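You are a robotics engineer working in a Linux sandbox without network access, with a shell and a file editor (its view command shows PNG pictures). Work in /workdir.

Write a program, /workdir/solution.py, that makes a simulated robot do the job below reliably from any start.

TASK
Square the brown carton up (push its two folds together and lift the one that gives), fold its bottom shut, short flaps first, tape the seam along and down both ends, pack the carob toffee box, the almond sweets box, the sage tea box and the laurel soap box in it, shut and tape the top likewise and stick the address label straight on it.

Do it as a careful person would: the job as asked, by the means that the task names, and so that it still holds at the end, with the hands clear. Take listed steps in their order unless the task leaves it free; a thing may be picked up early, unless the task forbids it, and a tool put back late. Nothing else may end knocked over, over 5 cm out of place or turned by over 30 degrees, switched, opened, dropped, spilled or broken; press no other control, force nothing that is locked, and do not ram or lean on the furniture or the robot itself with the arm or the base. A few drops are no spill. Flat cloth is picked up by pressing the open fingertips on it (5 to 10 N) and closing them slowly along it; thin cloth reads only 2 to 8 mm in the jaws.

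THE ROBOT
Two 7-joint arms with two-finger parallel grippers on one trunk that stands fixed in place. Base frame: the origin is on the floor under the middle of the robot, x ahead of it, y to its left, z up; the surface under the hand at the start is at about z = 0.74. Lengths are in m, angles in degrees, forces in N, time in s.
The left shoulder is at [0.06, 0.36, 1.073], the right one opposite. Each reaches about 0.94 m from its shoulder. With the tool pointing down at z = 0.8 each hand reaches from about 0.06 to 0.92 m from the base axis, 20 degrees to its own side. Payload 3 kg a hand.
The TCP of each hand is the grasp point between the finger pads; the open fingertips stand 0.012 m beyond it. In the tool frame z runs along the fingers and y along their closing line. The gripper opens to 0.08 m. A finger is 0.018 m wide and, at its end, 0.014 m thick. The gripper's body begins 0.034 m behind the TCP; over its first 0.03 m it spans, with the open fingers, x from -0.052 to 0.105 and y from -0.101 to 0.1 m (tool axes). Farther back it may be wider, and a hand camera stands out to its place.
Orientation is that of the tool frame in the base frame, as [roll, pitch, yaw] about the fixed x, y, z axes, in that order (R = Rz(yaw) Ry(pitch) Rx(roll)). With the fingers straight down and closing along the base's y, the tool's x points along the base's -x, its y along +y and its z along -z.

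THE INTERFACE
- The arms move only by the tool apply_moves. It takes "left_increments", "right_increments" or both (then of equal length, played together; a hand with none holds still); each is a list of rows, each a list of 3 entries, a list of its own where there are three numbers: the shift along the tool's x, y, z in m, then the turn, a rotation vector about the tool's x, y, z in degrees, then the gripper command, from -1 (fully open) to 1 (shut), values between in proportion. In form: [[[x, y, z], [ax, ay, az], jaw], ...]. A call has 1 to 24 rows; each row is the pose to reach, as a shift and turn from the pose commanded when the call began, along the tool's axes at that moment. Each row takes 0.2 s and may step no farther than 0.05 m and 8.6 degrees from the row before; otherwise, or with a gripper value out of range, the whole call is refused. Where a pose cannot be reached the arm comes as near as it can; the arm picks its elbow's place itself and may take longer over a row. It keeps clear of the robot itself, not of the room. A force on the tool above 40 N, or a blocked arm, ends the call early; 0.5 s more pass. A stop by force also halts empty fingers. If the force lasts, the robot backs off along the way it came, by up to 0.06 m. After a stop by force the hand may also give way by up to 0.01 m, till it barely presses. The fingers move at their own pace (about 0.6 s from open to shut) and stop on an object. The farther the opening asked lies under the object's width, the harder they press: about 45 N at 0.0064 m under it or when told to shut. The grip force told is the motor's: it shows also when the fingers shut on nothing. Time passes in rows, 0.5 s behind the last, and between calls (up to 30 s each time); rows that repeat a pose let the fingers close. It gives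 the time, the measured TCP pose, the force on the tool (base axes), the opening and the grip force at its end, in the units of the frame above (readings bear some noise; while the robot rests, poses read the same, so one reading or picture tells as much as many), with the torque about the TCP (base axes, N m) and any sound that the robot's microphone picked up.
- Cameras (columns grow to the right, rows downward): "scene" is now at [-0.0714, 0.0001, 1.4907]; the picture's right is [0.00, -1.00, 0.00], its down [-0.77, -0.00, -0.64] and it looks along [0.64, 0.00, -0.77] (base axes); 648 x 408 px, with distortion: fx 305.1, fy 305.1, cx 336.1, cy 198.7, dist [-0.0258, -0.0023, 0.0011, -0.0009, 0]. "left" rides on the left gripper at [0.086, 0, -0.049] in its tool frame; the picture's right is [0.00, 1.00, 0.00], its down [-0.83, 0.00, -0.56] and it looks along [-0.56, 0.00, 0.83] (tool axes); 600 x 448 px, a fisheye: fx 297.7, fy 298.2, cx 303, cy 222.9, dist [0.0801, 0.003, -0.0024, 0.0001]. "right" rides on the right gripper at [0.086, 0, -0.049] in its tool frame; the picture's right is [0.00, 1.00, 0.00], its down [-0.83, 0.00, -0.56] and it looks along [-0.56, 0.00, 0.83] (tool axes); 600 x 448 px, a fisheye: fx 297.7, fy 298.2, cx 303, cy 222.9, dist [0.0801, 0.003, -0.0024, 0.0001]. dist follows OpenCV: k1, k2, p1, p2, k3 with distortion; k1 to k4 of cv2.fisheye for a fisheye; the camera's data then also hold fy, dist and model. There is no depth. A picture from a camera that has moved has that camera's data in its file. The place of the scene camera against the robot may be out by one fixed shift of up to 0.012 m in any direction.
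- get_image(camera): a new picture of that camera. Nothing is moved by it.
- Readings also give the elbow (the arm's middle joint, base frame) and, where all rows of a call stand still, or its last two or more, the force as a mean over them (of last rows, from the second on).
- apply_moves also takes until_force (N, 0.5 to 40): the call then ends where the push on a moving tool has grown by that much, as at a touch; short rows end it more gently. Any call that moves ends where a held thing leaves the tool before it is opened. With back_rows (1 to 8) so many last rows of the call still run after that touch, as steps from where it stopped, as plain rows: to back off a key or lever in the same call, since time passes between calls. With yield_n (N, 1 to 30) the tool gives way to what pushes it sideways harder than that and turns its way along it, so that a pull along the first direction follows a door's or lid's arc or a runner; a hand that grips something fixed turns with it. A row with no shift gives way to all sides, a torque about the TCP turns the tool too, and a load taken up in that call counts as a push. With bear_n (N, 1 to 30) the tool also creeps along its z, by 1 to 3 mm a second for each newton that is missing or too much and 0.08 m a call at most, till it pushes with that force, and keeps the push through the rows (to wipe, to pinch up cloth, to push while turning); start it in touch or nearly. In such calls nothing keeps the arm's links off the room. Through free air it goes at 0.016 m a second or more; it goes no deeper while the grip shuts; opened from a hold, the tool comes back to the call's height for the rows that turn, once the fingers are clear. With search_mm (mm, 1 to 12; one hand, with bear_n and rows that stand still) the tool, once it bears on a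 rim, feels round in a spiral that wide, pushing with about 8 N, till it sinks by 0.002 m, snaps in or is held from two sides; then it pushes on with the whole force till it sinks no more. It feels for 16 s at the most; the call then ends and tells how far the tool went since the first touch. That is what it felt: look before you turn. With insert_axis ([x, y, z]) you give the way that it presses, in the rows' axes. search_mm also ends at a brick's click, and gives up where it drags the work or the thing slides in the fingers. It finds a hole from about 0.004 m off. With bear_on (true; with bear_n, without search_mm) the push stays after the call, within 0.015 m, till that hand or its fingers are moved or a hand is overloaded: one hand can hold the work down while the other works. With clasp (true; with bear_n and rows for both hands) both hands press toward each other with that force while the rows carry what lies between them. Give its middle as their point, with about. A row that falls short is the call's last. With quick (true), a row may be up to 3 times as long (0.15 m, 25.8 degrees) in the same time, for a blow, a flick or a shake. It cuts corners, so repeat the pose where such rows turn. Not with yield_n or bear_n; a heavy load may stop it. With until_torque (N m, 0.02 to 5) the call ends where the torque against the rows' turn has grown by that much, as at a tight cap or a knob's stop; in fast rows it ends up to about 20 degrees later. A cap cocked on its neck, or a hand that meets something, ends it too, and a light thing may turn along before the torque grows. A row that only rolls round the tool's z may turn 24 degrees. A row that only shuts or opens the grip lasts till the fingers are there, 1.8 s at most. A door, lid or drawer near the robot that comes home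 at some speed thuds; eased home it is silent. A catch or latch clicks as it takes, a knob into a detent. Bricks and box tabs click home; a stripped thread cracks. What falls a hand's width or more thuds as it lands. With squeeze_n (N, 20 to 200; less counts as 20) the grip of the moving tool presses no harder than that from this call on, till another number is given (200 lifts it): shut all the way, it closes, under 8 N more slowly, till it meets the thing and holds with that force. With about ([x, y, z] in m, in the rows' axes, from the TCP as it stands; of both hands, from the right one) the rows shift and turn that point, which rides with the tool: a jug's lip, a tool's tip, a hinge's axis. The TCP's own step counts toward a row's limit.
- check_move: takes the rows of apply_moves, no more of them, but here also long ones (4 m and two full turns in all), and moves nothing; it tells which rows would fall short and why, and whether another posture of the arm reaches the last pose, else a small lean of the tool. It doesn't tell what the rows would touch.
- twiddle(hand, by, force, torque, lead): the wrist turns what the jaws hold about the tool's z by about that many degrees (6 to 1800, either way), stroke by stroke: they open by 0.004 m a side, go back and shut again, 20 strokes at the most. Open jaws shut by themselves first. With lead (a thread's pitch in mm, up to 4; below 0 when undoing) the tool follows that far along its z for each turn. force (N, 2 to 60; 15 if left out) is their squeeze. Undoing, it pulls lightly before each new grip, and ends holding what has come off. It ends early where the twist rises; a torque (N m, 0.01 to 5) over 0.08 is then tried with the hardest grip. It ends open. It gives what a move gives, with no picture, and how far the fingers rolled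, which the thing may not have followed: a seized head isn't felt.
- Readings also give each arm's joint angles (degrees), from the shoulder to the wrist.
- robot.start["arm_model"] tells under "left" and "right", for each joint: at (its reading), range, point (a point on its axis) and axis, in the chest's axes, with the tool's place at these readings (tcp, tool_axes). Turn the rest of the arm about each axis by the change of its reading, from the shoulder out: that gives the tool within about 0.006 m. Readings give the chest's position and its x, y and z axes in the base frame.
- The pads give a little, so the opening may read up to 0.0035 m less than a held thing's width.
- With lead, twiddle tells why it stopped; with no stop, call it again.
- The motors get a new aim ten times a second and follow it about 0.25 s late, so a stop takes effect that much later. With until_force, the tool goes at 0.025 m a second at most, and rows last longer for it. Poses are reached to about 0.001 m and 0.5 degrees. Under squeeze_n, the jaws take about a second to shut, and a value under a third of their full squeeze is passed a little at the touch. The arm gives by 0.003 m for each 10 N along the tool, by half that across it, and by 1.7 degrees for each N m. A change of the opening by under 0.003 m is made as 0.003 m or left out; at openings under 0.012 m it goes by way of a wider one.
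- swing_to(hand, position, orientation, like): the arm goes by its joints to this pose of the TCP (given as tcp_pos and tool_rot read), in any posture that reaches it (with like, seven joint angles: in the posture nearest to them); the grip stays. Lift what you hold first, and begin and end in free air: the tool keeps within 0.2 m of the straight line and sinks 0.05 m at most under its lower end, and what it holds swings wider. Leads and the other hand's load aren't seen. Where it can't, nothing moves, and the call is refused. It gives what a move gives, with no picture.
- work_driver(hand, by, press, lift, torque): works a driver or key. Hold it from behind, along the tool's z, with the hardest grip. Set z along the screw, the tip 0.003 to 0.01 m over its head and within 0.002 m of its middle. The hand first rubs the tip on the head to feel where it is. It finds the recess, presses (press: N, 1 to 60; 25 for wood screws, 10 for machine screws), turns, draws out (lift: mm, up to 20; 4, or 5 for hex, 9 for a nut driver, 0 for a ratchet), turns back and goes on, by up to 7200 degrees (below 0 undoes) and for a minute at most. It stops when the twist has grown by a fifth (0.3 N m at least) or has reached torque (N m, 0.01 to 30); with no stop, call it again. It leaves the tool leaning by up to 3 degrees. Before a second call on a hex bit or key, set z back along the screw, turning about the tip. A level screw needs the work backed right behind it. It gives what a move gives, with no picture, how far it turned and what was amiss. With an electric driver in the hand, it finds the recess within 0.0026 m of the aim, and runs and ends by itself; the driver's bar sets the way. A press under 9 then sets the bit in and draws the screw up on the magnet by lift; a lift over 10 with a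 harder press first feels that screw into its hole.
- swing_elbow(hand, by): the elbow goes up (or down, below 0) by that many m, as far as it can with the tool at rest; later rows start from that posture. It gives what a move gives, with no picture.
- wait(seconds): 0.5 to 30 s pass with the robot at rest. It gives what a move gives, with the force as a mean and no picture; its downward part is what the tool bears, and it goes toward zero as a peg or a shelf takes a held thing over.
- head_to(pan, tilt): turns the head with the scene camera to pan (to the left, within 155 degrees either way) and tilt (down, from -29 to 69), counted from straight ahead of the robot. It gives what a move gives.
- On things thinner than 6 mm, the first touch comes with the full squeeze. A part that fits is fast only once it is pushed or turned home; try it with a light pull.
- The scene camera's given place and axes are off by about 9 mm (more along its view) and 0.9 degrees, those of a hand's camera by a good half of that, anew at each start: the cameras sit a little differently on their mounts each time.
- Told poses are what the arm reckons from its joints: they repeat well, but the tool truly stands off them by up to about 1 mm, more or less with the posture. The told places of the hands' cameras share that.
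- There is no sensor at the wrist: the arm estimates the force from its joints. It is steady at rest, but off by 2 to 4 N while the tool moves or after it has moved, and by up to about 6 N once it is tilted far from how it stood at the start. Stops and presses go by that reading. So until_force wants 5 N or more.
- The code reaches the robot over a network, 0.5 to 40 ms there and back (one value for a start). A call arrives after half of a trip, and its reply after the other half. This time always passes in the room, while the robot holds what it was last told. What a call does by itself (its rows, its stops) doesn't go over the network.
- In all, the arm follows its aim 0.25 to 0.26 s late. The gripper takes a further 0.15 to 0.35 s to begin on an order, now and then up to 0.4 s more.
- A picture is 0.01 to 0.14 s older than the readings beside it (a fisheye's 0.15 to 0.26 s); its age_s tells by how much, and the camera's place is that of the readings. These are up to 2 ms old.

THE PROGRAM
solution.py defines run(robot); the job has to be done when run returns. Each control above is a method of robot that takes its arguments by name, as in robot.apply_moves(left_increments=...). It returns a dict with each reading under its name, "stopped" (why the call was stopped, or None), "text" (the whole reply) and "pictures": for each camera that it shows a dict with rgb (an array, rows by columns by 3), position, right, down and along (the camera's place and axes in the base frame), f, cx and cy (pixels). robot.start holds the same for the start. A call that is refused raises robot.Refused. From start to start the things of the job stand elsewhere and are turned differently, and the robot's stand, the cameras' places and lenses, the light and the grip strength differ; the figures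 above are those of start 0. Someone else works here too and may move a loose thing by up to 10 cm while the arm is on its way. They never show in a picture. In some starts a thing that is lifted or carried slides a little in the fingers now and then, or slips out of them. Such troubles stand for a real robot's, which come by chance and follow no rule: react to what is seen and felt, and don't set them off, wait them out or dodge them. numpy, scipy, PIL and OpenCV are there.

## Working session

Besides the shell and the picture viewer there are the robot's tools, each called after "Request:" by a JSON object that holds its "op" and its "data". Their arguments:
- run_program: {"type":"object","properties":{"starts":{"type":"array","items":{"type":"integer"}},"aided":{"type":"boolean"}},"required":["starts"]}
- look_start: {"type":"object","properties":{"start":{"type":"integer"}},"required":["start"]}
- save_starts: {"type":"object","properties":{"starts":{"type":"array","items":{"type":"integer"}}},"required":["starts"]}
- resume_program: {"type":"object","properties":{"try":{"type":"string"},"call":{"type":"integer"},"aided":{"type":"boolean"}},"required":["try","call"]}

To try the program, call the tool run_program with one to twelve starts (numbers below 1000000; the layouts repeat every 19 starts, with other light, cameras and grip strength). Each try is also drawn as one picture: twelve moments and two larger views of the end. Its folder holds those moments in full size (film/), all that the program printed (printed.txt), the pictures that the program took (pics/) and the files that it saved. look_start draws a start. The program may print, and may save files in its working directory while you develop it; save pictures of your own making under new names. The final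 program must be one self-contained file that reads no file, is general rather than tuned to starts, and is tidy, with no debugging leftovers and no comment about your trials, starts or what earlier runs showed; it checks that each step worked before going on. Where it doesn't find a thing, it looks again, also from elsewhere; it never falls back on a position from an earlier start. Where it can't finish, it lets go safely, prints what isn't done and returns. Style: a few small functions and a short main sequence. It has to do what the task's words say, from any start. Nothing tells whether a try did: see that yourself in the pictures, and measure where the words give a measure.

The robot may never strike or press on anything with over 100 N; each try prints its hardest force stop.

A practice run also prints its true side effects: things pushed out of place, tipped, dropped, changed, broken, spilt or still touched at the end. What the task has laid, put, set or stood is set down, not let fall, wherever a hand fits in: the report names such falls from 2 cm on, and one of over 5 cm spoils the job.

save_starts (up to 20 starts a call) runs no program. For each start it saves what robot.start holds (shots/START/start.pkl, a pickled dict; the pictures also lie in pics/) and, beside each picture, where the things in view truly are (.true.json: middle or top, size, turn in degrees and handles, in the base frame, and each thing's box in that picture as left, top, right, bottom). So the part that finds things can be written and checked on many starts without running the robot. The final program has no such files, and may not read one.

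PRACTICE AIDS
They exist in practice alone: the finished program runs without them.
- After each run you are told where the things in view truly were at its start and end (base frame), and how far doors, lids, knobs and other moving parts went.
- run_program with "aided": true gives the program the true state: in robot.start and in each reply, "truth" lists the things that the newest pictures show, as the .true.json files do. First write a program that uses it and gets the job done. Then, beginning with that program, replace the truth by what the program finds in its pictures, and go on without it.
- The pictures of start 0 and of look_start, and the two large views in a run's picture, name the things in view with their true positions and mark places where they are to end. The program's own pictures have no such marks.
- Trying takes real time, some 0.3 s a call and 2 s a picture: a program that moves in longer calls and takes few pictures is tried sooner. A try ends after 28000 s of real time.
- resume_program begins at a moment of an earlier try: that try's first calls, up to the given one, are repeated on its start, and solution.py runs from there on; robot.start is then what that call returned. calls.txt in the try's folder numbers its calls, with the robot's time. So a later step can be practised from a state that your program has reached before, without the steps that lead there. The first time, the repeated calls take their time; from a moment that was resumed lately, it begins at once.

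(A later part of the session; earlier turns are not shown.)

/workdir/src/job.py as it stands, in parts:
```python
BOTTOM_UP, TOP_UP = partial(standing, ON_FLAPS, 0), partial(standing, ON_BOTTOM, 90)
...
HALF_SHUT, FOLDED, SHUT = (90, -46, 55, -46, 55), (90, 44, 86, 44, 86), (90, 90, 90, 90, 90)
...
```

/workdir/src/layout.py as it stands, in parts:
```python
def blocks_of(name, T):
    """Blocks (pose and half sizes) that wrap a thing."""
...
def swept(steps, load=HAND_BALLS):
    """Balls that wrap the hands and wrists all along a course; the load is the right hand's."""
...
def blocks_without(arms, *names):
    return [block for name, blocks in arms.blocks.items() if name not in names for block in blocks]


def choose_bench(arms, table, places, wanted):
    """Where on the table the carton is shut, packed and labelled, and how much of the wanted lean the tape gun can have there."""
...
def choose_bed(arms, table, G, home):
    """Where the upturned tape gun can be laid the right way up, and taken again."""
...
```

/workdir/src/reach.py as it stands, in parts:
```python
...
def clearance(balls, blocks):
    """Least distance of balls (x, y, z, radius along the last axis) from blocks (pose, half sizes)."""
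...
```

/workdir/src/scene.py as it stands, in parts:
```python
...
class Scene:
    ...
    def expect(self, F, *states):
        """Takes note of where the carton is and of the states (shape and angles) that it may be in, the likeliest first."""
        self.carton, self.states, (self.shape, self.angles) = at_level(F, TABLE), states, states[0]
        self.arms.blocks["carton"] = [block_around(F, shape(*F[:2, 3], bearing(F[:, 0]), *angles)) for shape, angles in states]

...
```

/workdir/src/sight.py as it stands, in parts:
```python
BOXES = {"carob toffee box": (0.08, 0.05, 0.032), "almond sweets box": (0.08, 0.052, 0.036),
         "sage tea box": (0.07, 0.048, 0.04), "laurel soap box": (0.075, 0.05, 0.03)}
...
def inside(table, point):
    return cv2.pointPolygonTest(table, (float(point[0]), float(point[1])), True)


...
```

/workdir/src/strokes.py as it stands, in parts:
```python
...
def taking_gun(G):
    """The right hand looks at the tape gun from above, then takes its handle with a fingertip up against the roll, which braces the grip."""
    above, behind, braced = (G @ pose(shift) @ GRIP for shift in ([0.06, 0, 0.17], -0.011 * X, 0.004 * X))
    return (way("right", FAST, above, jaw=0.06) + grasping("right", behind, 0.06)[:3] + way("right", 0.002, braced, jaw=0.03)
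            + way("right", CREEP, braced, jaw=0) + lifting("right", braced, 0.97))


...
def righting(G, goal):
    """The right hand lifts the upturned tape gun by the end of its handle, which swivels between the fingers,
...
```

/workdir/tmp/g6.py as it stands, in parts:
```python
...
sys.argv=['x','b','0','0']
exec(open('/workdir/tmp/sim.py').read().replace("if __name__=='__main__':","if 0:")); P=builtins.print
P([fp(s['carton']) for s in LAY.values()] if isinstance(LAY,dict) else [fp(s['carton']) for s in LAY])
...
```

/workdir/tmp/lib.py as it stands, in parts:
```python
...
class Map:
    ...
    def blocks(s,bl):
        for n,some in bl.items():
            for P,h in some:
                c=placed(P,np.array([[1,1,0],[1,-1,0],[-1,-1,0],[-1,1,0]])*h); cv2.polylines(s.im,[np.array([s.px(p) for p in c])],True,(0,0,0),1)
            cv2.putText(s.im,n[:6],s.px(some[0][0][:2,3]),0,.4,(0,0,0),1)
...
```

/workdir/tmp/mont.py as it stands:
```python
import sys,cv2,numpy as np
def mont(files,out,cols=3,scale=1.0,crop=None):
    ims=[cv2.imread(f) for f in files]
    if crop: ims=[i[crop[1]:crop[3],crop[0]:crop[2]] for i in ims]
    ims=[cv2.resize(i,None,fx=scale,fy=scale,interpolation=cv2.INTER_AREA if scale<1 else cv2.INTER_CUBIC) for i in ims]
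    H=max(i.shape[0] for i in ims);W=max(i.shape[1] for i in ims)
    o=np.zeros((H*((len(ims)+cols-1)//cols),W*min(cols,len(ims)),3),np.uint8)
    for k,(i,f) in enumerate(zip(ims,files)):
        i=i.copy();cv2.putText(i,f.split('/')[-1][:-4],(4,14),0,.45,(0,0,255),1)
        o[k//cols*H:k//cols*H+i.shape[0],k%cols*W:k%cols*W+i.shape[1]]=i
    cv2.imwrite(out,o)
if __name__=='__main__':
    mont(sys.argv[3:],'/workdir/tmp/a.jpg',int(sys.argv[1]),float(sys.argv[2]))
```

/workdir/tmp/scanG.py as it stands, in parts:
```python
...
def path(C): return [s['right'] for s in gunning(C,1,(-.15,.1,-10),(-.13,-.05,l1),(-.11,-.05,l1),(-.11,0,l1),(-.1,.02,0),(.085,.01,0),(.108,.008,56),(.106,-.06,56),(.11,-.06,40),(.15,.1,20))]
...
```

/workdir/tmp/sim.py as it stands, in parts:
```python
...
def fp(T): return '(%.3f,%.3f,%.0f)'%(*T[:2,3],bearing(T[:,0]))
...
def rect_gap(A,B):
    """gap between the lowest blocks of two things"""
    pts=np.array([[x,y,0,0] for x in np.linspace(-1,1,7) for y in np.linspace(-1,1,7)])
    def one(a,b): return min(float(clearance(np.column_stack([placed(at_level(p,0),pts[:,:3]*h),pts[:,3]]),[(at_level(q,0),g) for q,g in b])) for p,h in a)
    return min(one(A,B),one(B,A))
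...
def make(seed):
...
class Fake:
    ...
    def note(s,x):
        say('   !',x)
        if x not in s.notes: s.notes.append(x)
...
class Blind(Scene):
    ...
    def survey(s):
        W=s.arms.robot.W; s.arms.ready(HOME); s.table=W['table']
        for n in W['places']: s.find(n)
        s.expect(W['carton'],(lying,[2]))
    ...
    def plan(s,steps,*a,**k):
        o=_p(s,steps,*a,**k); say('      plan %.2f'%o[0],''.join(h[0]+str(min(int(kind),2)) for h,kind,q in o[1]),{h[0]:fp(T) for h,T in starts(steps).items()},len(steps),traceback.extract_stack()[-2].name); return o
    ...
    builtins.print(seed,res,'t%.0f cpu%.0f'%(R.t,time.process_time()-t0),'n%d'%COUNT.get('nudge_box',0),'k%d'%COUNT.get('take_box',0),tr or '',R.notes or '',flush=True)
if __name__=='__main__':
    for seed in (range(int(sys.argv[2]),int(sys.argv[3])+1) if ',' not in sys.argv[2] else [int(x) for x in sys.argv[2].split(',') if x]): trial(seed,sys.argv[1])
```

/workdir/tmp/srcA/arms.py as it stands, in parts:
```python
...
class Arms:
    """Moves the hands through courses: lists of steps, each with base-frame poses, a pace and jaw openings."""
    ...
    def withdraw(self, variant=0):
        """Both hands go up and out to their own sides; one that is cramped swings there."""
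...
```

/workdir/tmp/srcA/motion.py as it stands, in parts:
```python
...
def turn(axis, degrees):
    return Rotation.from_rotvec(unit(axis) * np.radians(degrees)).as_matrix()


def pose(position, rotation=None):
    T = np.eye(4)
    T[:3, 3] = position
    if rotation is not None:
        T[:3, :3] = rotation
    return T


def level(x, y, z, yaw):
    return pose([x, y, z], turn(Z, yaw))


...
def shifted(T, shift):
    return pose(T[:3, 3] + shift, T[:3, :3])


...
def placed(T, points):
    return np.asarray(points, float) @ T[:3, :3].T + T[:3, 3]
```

Request:
{"op": "run_program", "data": {"starts": [90,93,84,87,89,94], "aided": true}}

```text
start 90: the program ran to its end; ended at 260 s after 173 calls; force stops 0; side effects: none; picture: runs/104_start90/film.png
truly, at the start (base frame, m): brown carton middle [0.35, -0.18, 0.742], turned -91.0 degrees; carob toffee box middle [0.302, -0.003, 0.756], turned 175.0 degrees; brown carton inside top [0.31, -0.179, 0.818], turned -91.0 degrees; almond sweets box middle [0.3, 0.11, 0.758], turned 141.0 degrees; sage tea box middle [0.419, -0.008, 0.76], turned -133.0 degrees; laurel soap box middle [0.436, 0.149, 0.755], turned -95.0 degrees; address label middle [0.547, 0.09, 0.815], turned -108.0 degrees; label feeder middle [0.571, 0.083, 0.777], turned -108.0 degrees; brown carton back top flap middle [0.432, -0.33, 0.751], turned to 0.0 degrees (shut 90.0, open 0.0); leaflet middle [0.674, -0.242, 0.873], turned -102.0 degrees; brown carton back wall middle [0.349, -0.33, 0.751], turned to 178.0 degrees (shut 90.0, open 0.0); brown carton front top flap middle [0.434, -0.18, 0.742], turned to 0.0 degrees (shut 90.0, open 0.0); brown carton left top flap middle [0.43, -0.155, 0.748], turned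 to 0.0 degrees (shut 90.0, open 0.0); brown carton back bottom flap middle [0.265, -0.329, 0.751], turned to 0.0 degrees (shut 90.0, open 0.0); brown carton left wall middle [0.35, -0.155, 0.748], turned to 2.0 degrees (shut 90.0, open 0.0); red tape gun middle [0.472, -0.646, 0.769], turned 10.0 degrees
truly, at the end (base frame, m): brown carton middle [0.35, -0.18, 0.742], turned -91.0 degrees; carob toffee box middle [0.302, -0.003, 0.756], turned 175.0 degrees; brown carton inside top [0.31, -0.179, 0.818], turned -91.0 degrees; almond sweets box middle [0.3, 0.11, 0.758], turned 141.0 degrees; sage tea box middle [0.419, -0.008, 0.76], turned -133.0 degrees; laurel soap box middle [0.436, 0.149, 0.755], turned -95.0 degrees; address label middle [0.547, 0.09, 0.815], turned -108.0 degrees; red tape gun middle [0.561, -0.503, 0.767], turned -54.0 degrees; brown carton back top flap middle [0.432, -0.33, 0.751], turned to 0.0 degrees (shut 90.0, open 0.0); brown carton back wall middle [0.349, -0.33, 0.751], turned to 178.0 degrees (shut 90.0, open 0.0)
truly, parts that move: brown carton back top flap turns from 90 (shut) to 0 (open) degrees: 0 at the start, 0 to 0 on the way, 0 at the end; brown carton back wall turns from 90 (shut) to 0 (open) degrees: 178 at the start, 178 to 178 on the way, 178 at the end; brown carton front top flap turns from 90 (shut) to 0 (open) degrees: 0 at the start, 0 to 0 on the way, 0 at the end; brown carton left top flap turns from 90 (shut) to 0 (open) degrees: 0 at the start, 0 to 0 on the way, 0 at the end; brown carton back bottom flap turns from 90 (shut) to 0 (open) degrees: 0 at the start, 0 to 0 on the way, 0 at the end; brown carton left wall turns from 90 (shut) to 0 (open) degrees: 2 at the start, 2 to 2 on the way,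 2 at the end; brown carton front bottom flap turns from 90 (shut) to 0 (open) degrees: 0 at the start, 0 to 0 on the way, 0 at the end; brown carton left bottom flap turns from 90 (shut) to 0 (open) degrees: 0 at the start, 0 to 0 on the way, 0 at the end
0.0/0.86:(0.769, 0) ok0; 0.0/0.89:(0.769, 0) ok0; 0.7/1.10:(0.767, 176); ['there is no room to turn the tape gun over']

start 93: the program ran to its end; ended at 132 s after 96 calls; force stops 0; side effects: pp gun is still touched; picture: runs/104_start93/film.png
truly, at the start (base frame, m): brown carton middle [0.445, -0.275, 0.742], turned -10.0 degrees; carob toffee box middle [0.316, -0.119, 0.756], turned -73.0 degrees; brown carton inside top [0.439, -0.314, 0.818], turned -10.0 degrees; almond sweets box middle [0.314, 0.08, 0.758], turned -41.0 degrees; sage tea box middle [0.409, -0.029, 0.76], turned -81.0 degrees; laurel soap box middle [0.425, 0.098, 0.755], turned 120.0 degrees; address label middle [0.558, -0.043, 0.815], turned -103.0 degrees; label feeder middle [0.583, -0.049, 0.777], turned -103.0 degrees; brown carton left bottom flap middle [0.407, -0.35, 0.748], turned to 0.0 degrees (shut 90.0, open 0.0); brown carton front bottom flap middle [0.431, -0.358, 0.742], turned to 0.0 degrees (shut 90.0, open 0.0); brown carton left wall middle [0.421, -0.271, 0.748], turned to 2.0 degrees (shut 90.0, open 0.0); brown carton back bottom flap middle [0.579, -0.383, 0.751], turned to 0.0 degrees (shut 90.0, open 0.0); brown carton back wall middle [0.593, -0.301, 0.751], turned to 178.0 degrees (shut 90.0, open 0.0); brown carton left top flap middle [0.434, -0.192, 0.748], turned to 0.0 degrees (shut 90.0, open 0.0); brown carton back top flap middle [0.607, -0.218, 0.751], turned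 to 0.0 degrees (shut 90.0, open 0.0); brown carton front top flap middle [0.46, -0.193, 0.742], turned to 0.0 degrees (shut 90.0, open 0.0)
truly, at the end (base frame, m): brown carton middle [0.445, -0.275, 0.742], turned -10.0 degrees; carob toffee box middle [0.316, -0.119, 0.756], turned -73.0 degrees; brown carton inside top [0.439, -0.314, 0.818], turned -10.0 degrees; almond sweets box middle [0.314, 0.08, 0.758], turned -41.0 degrees; sage tea box middle [0.409, -0.029, 0.76], turned -81.0 degrees; laurel soap box middle [0.425, 0.098, 0.755], turned 120.0 degrees; address label middle [0.558, -0.043, 0.815], turned -103.0 degrees; red tape gun middle [0.564, -0.187, 1.319], turned 13.0 degrees
truly, parts that move: brown carton left bottom flap turns from 90 (shut) to 0 (open) degrees: 0 at the start, 0 to 0 on the way, 0 at the end; brown carton front bottom flap turns from 90 (shut) to 0 (open) degrees: 0 at the start, 0 to 0 on the way, 0 at the end; brown carton left wall turns from 90 (shut) to 0 (open) degrees: 2 at the start, 2 to 2 on the way, 2 at the end; brown carton back bottom flap turns from 90 (shut) to 0 (open) degrees: 0 at the start, 0 to 0 on the way, 0 at the end; brown carton back wall turns from 90 (shut) to 0 (open) degrees: 178 at the start, 178 to 178 on the way, 178 at the end; brown carton left top flap turns from 90 (shut) to 0 (open) degrees: 0 at the start, 0 to 0 on the way, 0 at the end; brown carton back top flap turns from 90 (shut) to 0 (open) degrees: 0 at the start, 0 to 0 on the way, 0 at the end; brown carton front top flap turns from 90 (shut) to 0 (open) degrees: 0 at the start, 0 to 0 on the way, 0 at the end
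0.0/0.99:(0.769, 0) ok0; ['the arms find no way to their next place']

start 84: the program ran to its end; ended at 118 s after 92 calls; force stops 0; side effects: pp gun is still touched; picture: runs/104_start84/film.png
truly, at the start (base frame, m): brown carton middle [0.485, -0.14, 0.742], turned -119.0 degrees; carob toffee box middle [0.36, 0.062, 0.756], turned -75.0 degrees; brown carton inside top [0.451, -0.121, 0.818], turned -119.0 degrees; almond sweets box middle [0.424, 0.171, 0.758], turned 0.0 degrees; sage tea box middle [0.429, 0.303, 0.76], turned -130.0 degrees; laurel soap box middle [0.499, 0.069, 0.755], turned -133.0 degrees; address label middle [0.605, 0.061, 0.815], turned -87.0 degrees; brown carton left top flap middle [0.567, -0.157, 0.748], turned to 0.0 degrees (shut 90.0, open 0.0); brown carton front top flap middle [0.558, -0.181, 0.742], turned to 0.0 degrees (shut 90.0, open 0.0); brown carton left wall middle [0.497, -0.118, 0.748], turned to 2.0 degrees (shut 90.0, open 0.0); brown carton back top flap middle [0.485, -0.312, 0.751], turned to 0.0 degrees (shut 90.0, open 0.0); brown carton back wall middle [0.412, -0.271, 0.751], turned to 178.0 degrees (shut 90.0, open 0.0); leaflet middle [0.81, -0.104, 0.873], turned -91.0 degrees; brown carton left bottom flap middle [0.428, -0.079, 0.748], turned to 0.0 degrees (shut 90.0, open 0.0); label feeder middle [0.631, 0.063, 0.777], turned -87.0 degrees; brown carton front bottom flap middle [0.412, -0.099, 0.742], turned to 0.0 degrees (shut 90.0, open 0.0)
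truly, at the end (base frame, m): brown carton middle [0.485, -0.14, 0.742], turned -119.0 degrees; carob toffee box middle [0.36, 0.062, 0.756], turned -75.0 degrees; brown carton inside top [0.451, -0.121, 0.818], turned -119.0 degrees; almond sweets box middle [0.424, 0.171, 0.758], turned 0.0 degrees; sage tea box middle [0.429, 0.303, 0.76], turned -130.0 degrees; laurel soap box middle [0.499, 0.069, 0.755], turned -133.0 degrees; address label middle [0.605, 0.061, 0.815], turned -87.0 degrees; red tape gun middle [0.568, -0.196, 1.318], turned -3.0 degrees
truly, parts that move: brown carton left top flap turns from 90 (shut) to 0 (open) degrees: 0 at the start, 0 to 0 on the way, 0 at the end; brown carton front top flap turns from 90 (shut) to 0 (open) degrees: 0 at the start, 0 to 0 on the way, 0 at the end; brown carton left wall turns from 90 (shut) to 0 (open) degrees: 2 at the start, 2 to 2 on the way, 2 at the end; brown carton back top flap turns from 90 (shut) to 0 (open) degrees: 0 at the start, 0 to 0 on the way, 0 at the end; brown carton back wall turns from 90 (shut) to 0 (open) degrees: 178 at the start, 178 to 178 on the way, 178 at the end; brown carton left bottom flap turns from 90 (shut) to 0 (open) degrees: 0 at the start, 0 to 0 on the way, 0 at the end; brown carton front bottom flap turns from 90 (shut) to 0 (open) degrees: 0 at the start, 0 to 0 on the way, 0 at the end; brown carton back bottom flap turns from 90 (shut) to 0 (open) degrees: 0 at the start, 0 to 0 on the way, 0 at the end
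['the arms find no way to their next place']

start 87: the program ran to its end; ended at 238 s after 148 calls; force stops 0; side effects: none; picture: runs/104_start87/film.png
truly, at the start (base frame, m): brown carton middle [0.361, -0.209, 0.742], turned -4.0 degrees; carob toffee box middle [0.318, 0.047, 0.756], turned 163.0 degrees; brown carton inside top [0.359, -0.248, 0.818], turned -4.0 degrees; almond sweets box middle [0.304, 0.174, 0.758], turned 144.0 degrees; sage tea box middle [0.423, -0.002, 0.76], turned -170.0 degrees; laurel soap box middle [0.412, 0.171, 0.755], turned -77.0 degrees; address label middle [0.59, 0.021, 0.815], turned -82.0 degrees; label feeder middle [0.616, 0.024, 0.777], turned -82.0 degrees; brown carton back bottom flap middle [0.505, -0.303, 0.751], turned to 0.0 degrees (shut 90.0, open 0.0); red tape gun middle [0.439, -0.521, 0.769], turned 3.0 degrees; brown carton back wall middle [0.511, -0.219, 0.751], turned to 178.0 degrees (shut 90.0, open 0.0); brown carton front bottom flap middle [0.355, -0.292, 0.742], turned to 0.0 degrees (shut 90.0, open 0.0); brown carton left bottom flap middle [0.331, -0.287, 0.748], turned to 0.0 degrees (shut 90.0, open 0.0); brown carton left wall middle [0.336, -0.207, 0.748], turned to 2.0 degrees (shut 90.0, open 0.0); brown carton back top flap middle [0.517, -0.136, 0.751], turned to 0.0 degrees (shut 90.0, open 0.0); brown carton right top flap middle [0.542, -0.141, 0.744], turned to -0.0 degrees (shut 90.0, open 0.0)
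truly, at the end (base frame, m): carob toffee box middle [0.318, 0.047, 0.756], turned 163.0 degrees; brown carton inside top [0.344, -0.235, 0.818], turned -8.0 degrees; almond sweets box middle [0.304, 0.174, 0.758], turned 144.0 degrees; sage tea box middle [0.423, -0.002, 0.76], turned -170.0 degrees; laurel soap box middle [0.412, 0.171, 0.755], turned -77.0 degrees; address label middle [0.59, 0.021, 0.815], turned -82.0 degrees
truly, parts that move: brown carton back bottom flap turns from 90 (shut) to 0 (open) degrees: 0 at the start, 0 to 0 on the way, 0 at the end; brown carton back wall turns from 90 (shut) to 0 (open) degrees: 178 at the start, 178 to 178 on the way, 178 at the end; brown carton front bottom flap turns from 90 (shut) to 0 (open) degrees: 0 at the start, 0 to 0 on the way, 0 at the end; brown carton left bottom flap turns from 90 (shut) to 0 (open) degrees: 0 at the start, 0 to 0 on the way, 0 at the end; brown carton left wall turns from 90 (shut) to 0 (open) degrees: 2 at the start, 2 to 2 on the way, 2 at the end; brown carton back top flap turns from 90 (shut) to 0 (open) degrees: 0 at the start, 0 to 0 on the way, 0 at the end; brown carton right top flap turns from 90 (shut) to 0 (open) degrees: -0 at the start, -0 to -0 on the way, -0 at the end; brown carton front top flap turns from 90 (shut) to 0 (open) degrees: 0 at the start, 0 to 0 on the way, 0 at the end
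1.0/1.17:(0.769, 0) ok0; 0.6/1.18:None; ['there is no room to turn the tape gun over']

start 89: the program ran to its end; ended at 359 s after 321 calls; force stops 0; side effects: none; picture: runs/104_start89/film.png
truly, at the start (base frame, m): brown carton middle [0.445, -0.181, 0.742], turned -68.0 degrees; carob toffee box middle [0.333, 0.019, 0.756], turned -92.0 degrees; brown carton inside top [0.408, -0.196, 0.818], turned -68.0 degrees; almond sweets box middle [0.386, 0.112, 0.758], turned -11.0 degrees; sage tea box middle [0.476, 0.089, 0.76], turned -80.0 degrees; laurel soap box middle [0.479, 0.218, 0.755], turned 46.0 degrees; address label middle [0.599, 0.181, 0.815], turned -89.0 degrees; label feeder middle [0.625, 0.182, 0.777], turned -89.0 degrees; brown carton back wall middle [0.501, -0.32, 0.751], turned to 178.0 degrees (shut 90.0, open 0.0); brown carton back bottom flap middle [0.424, -0.351, 0.751], turned to 0.0 degrees (shut 90.0, open 0.0); brown carton back top flap middle [0.579, -0.288, 0.751], turned to 0.0 degrees (shut 90.0, open 0.0); brown carton left wall middle [0.436, -0.158, 0.748], turned to 2.0 degrees (shut 90.0, open 0.0); brown carton front bottom flap middle [0.367, -0.212, 0.742], turned to 0.0 degrees (shut 90.0, open 0.0); brown carton left bottom flap middle [0.361, -0.188, 0.748], turned to 0.0 degrees (shut 90.0, open 0.0); brown carton front top flap middle [0.523, -0.149, 0.742], turned to 0.0 degrees (shut 90.0, open 0.0); brown carton left top flap middle [0.51, -0.128, 0.748], turned to 0.0 degrees (shut 90.0, open 0.0)
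truly, at the end (base frame, m): brown carton middle [0.436, -0.165, 0.745], turned -67.0 degrees; carob toffee box middle [0.333, 0.019, 0.756], turned -92.0 degrees; brown carton inside top [0.401, -0.184, 0.822], turned -67.0 degrees; almond sweets box middle [0.386, 0.112, 0.758], turned -11.0 degrees; sage tea box middle [0.476, 0.089, 0.76], turned -80.0 degrees; laurel soap box middle [0.479, 0.218, 0.755], turned 46.0 degrees; address label middle [0.599, 0.181, 0.815], turned -89.0 degrees; label feeder middle [0.625, 0.182, 0.777], turned -89.0 degrees
truly, parts that move: brown carton back wall turns from 90 (shut) to 0 (open) degrees: 178 at the start, 178 to 178 on the way, 178 at the end; brown carton back bottom flap turns from 90 (shut) to 0 (open) degrees: 0 at the start, 0 to 0.4 on the way, 0.4 at the end; brown carton back top flap turns from 90 (shut) to 0 (open) degrees: 0 at the start, 0 to 0.4 on the way, 0.4 at the end; brown carton left wall turns from 90 (shut) to 0 (open) degrees: 2 at the start, 2 to 2 on the way, 2 at the end; brown carton front bottom flap turns from 90 (shut) to 0 (open) degrees: 0 at the start, 0 to 0 on the way, 0 at the end; brown carton left bottom flap turns from 90 (shut) to 0 (open) degrees: 0 at the start, 0 to 0.4 on the way, 0.4 at the end; brown carton front top flap turns from 90 (shut) to 0 (open) degrees: 0 at the start, 0 to 0.1 on the way, 0.1 at the end; brown carton left top flap turns from 90 (shut) to 0 (open) degrees: 0 at the start, 0 to 0.2 on the way, 0.2 at the end
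0.4/1.18:None; ['the tape gun is nowhere to be seen']

start 94: the program ran to its end; ended at 120 s after 92 calls; force stops 0; side effects: pp gun is still touched; picture: runs/104_start94/film.png
truly, at the start (base frame, m): brown carton middle [0.532, -0.261, 0.742], turned -42.0 degrees; carob toffee box middle [0.454, -0.063, 0.756], turned -156.0 degrees; brown carton inside top [0.506, -0.29, 0.818], turned -42.0 degrees; almond sweets box middle [0.413, 0.045, 0.758], turned 173.0 degrees; sage tea box middle [0.566, -0.042, 0.76], turned -150.0 degrees; laurel soap box middle [0.522, 0.07, 0.755], turned -30.0 degrees; address label middle [0.695, 0.067, 0.815], turned -116.0 degrees; label feeder middle [0.718, 0.055, 0.777], turned -116.0 degrees; brown carton back bottom flap middle [0.587, -0.424, 0.751], turned to 0.0 degrees (shut 90.0, open 0.0); brown carton front bottom flap middle [0.476, -0.323, 0.742], turned to 0.0 degrees (shut 90.0, open 0.0); brown carton left bottom flap middle [0.46, -0.303, 0.748], turned to 0.0 degrees (shut 90.0, open 0.0); brown carton back wall middle [0.643, -0.362, 0.751], turned to 178.0 degrees (shut 90.0, open 0.0); red tape gun middle [0.55, -0.567, 0.769], turned 8.0 degrees; brown carton left wall middle [0.514, -0.244, 0.748], turned to 2.0 degrees (shut 90.0, open 0.0); brown carton back top flap middle [0.7, -0.3, 0.751], turned to 0.0 degrees (shut 90.0, open 0.0); brown carton left top flap middle [0.568, -0.185, 0.748], turned to 0.0 degrees (shut 90.0, open 0.0)
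truly, at the end (base frame, m): brown carton middle [0.532, -0.261, 0.742], turned -42.0 degrees; carob toffee box middle [0.454, -0.063, 0.756], turned -156.0 degrees; brown carton inside top [0.506, -0.29, 0.818], turned -42.0 degrees; almond sweets box middle [0.413, 0.045, 0.758], turned 173.0 degrees; sage tea box middle [0.566, -0.042, 0.76], turned -150.0 degrees; laurel soap box middle [0.522, 0.07, 0.755], turned -30.0 degrees; address label middle [0.695, 0.067, 0.815], turned -116.0 degrees; red tape gun middle [0.563, -0.191, 1.319], turned 9.0 degrees
truly, parts that move: brown carton back bottom flap turns from 90 (shut) to 0 (open) degrees: 0 at the start, 0 to 0 on the way, 0 at the end; brown carton front bottom flap turns from 90 (shut) to 0 (open) degrees: 0 at the start, 0 to 0 on the way, 0 at the end; brown carton left bottom flap turns from 90 (shut) to 0 (open) degrees: 0 at the start, 0 to 0 on the way, 0 at the end; brown carton back wall turns from 90 (shut) to 0 (open) degrees: 178 at the start, 178 to 178 on the way, 178 at the end; brown carton left wall turns from 90 (shut) to 0 (open) degrees: 2 at the start, 2 to 2 on the way, 2 at the end; brown carton back top flap turns from 90 (shut) to 0 (open) degrees: 0 at the start, 0 to 0 on the way, 0 at the end; brown carton left top flap turns from 90 (shut) to 0 (open) degrees: 0 at the start, 0 to 0 on the way, 0 at the end; brown carton front top flap turns from 90 (shut) to 0 (open) degrees: 0 at the start, 0 to 0 on the way, 0 at the end
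['the arms find no way to their next place']
```

```bash
cd /workdir && for s in 90 87 89; do grep -a "DROP\|note tape" runs/104_start$s/log.txt | tail -3; done; f() { ls runs/104_start$1/pics/*$2.png | tail -$3 | head -1; }; python3 tmp/mont.py 2 0.9 $(f 90 scene 1) $(f 87 scene 1) $(f 89 scene 2) $(f 89 right 1)
```

```text
  note tape g (0.521,-0.656,9) err[-3 1] 1.2
DROP 2 pic 121 share 0.7 z 1.10 ([0.545, -0.523, 0.767], -64.0, 176)
  note tape g (0.534,-0.497,-62) err[-14 23] 3.3
  note tape g (0.519,-0.475,-151) err[2 1] 0.2
DROP 1 pic 96 share 0.6 z 1.18 None
  note tape g (0.346,-0.181,12) 
  note tape g (0.551,-0.543,0) err[0 1] -1.7
  note tape g (0.552,-0.545,3) err[1 -1] 1.0
DROP 0 pic 67 share 0.4 z 1.18 None
```

View /workdir/tmp/a.jpg

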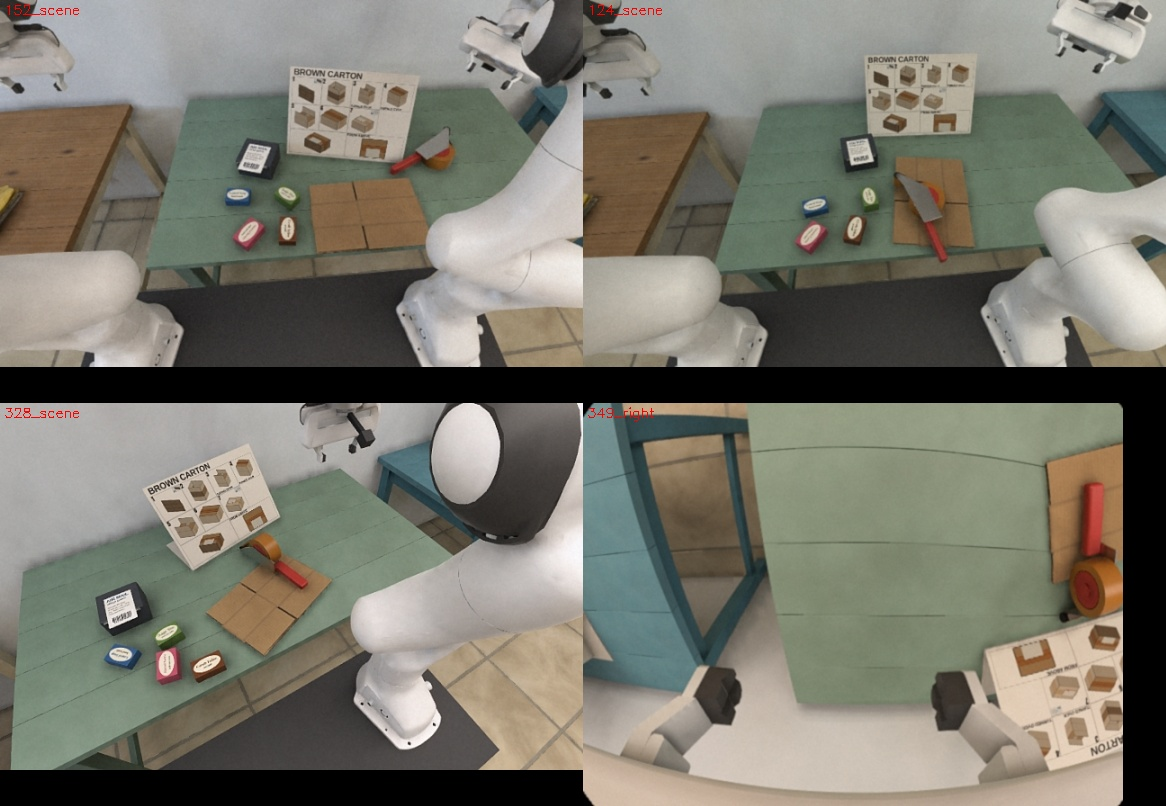

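```bash
cd /workdir && export OMP_NUM_THREADS=1
cat > tmp/g10.py <<'E'
import sys
seeds=range(int(sys.argv[1]),int(sys.argv[2])+1); sys.argv=['x','b','0','0']
exec(open('/workdir/tmp/sim.py').read().replace("if __name__=='__main__':","if 0:")); P=builtins.print
def setup(seed):
    W,rng=make(seed); R=Fake(W,rng,0,0); R.scene=type('S',(),dict(step='',shape=lying,busy=False)); arms=Arms(R); arms.keep_in_touch=lambda:None; sc=R.scene=Blind(arms); sc.survey()
    f=f'/workdir/tmp/bench{seed}.pkl'
    if not os.path.exists(f): pickle.dump(choose_bench(arms,sc.table,sc.places,63)[0],open(f,'wb'))
    B=pickle.load(open(f,'rb')); sc.expect(B,(BOTTOM_UP,FOLDED)); arms.withdraw()
    for b in BOXES: arms.blocks.pop(b)
    return sc,arms,rng
def sample(sc,arms,rng,home):
    while True:
        G=shifted(home,np.r_[rng.normal(0,.11,2),0])@level(0,0,0,rng.uniform(-180,180) if rng.random()<.5 else rng.normal(0,50))
        if rect_gap(blocks_of('tape gun',G),blocks_without(arms,'tape gun'))>.005 and inside(sc.table,placed(G,.03*X))>.04 and G[1,3]<-.3: return G
if __name__=='__main__':
  for seed in seeds:
    sc,arms,rng=setup(seed); home=sc.places['tape gun']; bad=[]; bad2=[]
    for k in range(6):
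        G=sample(sc,arms,rng,home); sc.note('tape gun',G)
        if arms.plan(taking_gun(G),['tape gun','carton'],-.15)[0]<=0: bad.append(fp(G)+'%.2f'%clearance(swept(taking_gun(G)),blocks_without(arms,'tape gun')))
        elif clearance(swept(taking_gun(G)),arms.blocks['carton'])<0: bad.append(fp(G)+'carton')
        U=G@pose([0,0,0],turn(X,180)); sc.note('tape gun',U)
        try: choose_bed(arms,sc.table,U,home)
        except Failed:
            st=righting(U,home)[:6]; bad2.append(fp(U)+'%.2f/%.1f'%(clearance(swept(st),blocks_without(arms,'tape gun')),arms.plan(st,['tape gun'])[0]))
    P(seed,'take',*bad,'| bed',*bad2,flush=True)
E
(timeout 560 python3 tmp/g10.py 0 8 > tmp/sa.txt 2>&1 & timeout 560 python3 tmp/g10.py 9 18 > tmp/sb.txt 2>&1; wait); cat tmp/sa.txt tmp/sb.txt; grep -n "^def grasping" -A34 src/strokes.py
```

```text
0 take | bed
1 take (0.680,-0.896,-20)0.28 | bed (0.640,-0.525,-94)0.07/2.8
2 take | bed (0.341,-0.458,25)0.16/-47.8 (0.392,-0.524,-29)0.05/-4.4
3 take | bed
4 take | bed (0.346,-0.425,18)0.14/-158.2 (0.554,-0.404,-30)-0.02/-1.1 (0.421,-0.428,-40)-0.04/-1.8
5 take (0.335,-0.395,-94)0.02 | bed (0.392,-0.478,-76)0.00/3.2 (0.460,-0.528,-101)0.04/2.9 (0.335,-0.395,-94)-0.05/-2.3
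6 take (0.763,-0.736,79)0.10 | bed (0.763,-0.736,79)0.21/-27.0 (0.516,-0.504,-44)-0.01/-0.5
7 take | bed
8 take | bed (0.511,-0.497,-51)-0.02/-1.1
9 take | bed (0.403,-0.334,-20)0.03/-6.2
10 take | bed (0.351,-0.468,-14)0.12/-122.0 (0.547,-0.516,-83)0.04/2.9 (0.587,-0.394,-17)-0.02/-0.8
11 take | bed (0.486,-0.423,-5)-0.00/-0.2
12 take | bed
13 take | bed (0.590,-0.324,17)-0.03/-1.7
14 take | bed (0.395,-0.458,-3)0.12/-27.9 (0.507,-0.599,-116)-0.03/-1.3 (0.644,-0.677,-110)0.04/-0.0
15 take | bed
16 take (0.460,-0.371,51)carton | bed (0.545,-0.417,-116)0.06/-0.2
17 take (0.731,-0.869,-174)0.26 | bed (0.520,-0.509,-36)-0.03/-1.1 (0.441,-0.592,-97)0.00/-0.3 (0.731,-0.869,-174)0.28/-94.8 (0.570,-0.432,-10)-0.06/-3.0
18 take | bed
31:def grasping(hand, T, jaw):
32-    return way(hand, FAST, hovering(T, 0.09), jaw=jaw) + way(hand, EASY, hovering(T, 0.05)) + way(hand, 0.005, T, wary=True) + way(hand, CREEP, T, jaw=0)
33-
34-
35-def box_grips(B):
36-    return [B @ pose(0.001 * Z, aim(-Z, sign * X)) for sign in (1, -1)]
37-
38-
39-def nudging(hand, B, size, side, distance, yaw, lean):
40-    """The shut fingertips go down beside a box and push it away from that side."""
41-    def tips(s, back=0):
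42-        return leaning(B @ level(0, 0, 0, 90 * side), [s - size[side % 2] / 2 - TIP, 0, -0.012], turn(Z, yaw)[:, 0], -lean) @ pose(-back * Z)
43-
44-    return (way(hand, FAST, tips(-0.016, 0.11), jaw=0) + way(hand, EASY, tips(-0.016, 0.04)) + way(hand, 0.005, tips(-0.016), wary=True)
45-            + way(hand, SLOW, tips(distance), tips(distance - 0.016)) + way(hand, EASY, tips(distance - 0.016, 0.11)))
46-
47-
48-def lifting(hand, T, height):
49-    return way(hand, 0.01, hovering(T, 0.04)) + way(hand, BRISK, hovering(T, height - T[2, 3]))
50-
51-
52-def lowering(hand, T, height):
53-    return way(hand, BRISK, hovering(T, height - T[2, 3]), hovering(T, 0.04)) + way(hand, CREEP, T)
54-
55-
56-def releasing(hand, T, jaw, height):
57-    return way(hand, EASY, T, jaw=jaw) + way(hand, 0.012, hovering(T, 0.05)) + way(hand, BRISK, hovering(T, height - T[2, 3]))
58-
59-
60-def dragging(hand, F, G, askew=0):
61-    """Fingertips press on the flat carton and take it from one pose to another."""
62-    middle = placed(F, 0.075 * X)
63-    across = level(*middle, askew - 90 - bearing((np.linalg.inv(F) @ G)[:, 0]) / 2)
64-    held = leaning(across, [SIDE[hand] * 0.08, 0, 0.007], SIDE[hand] * X, 5)
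65-    track = [T @ np.linalg.inv(F) @ held for T in leg(F, G, 4)]
```

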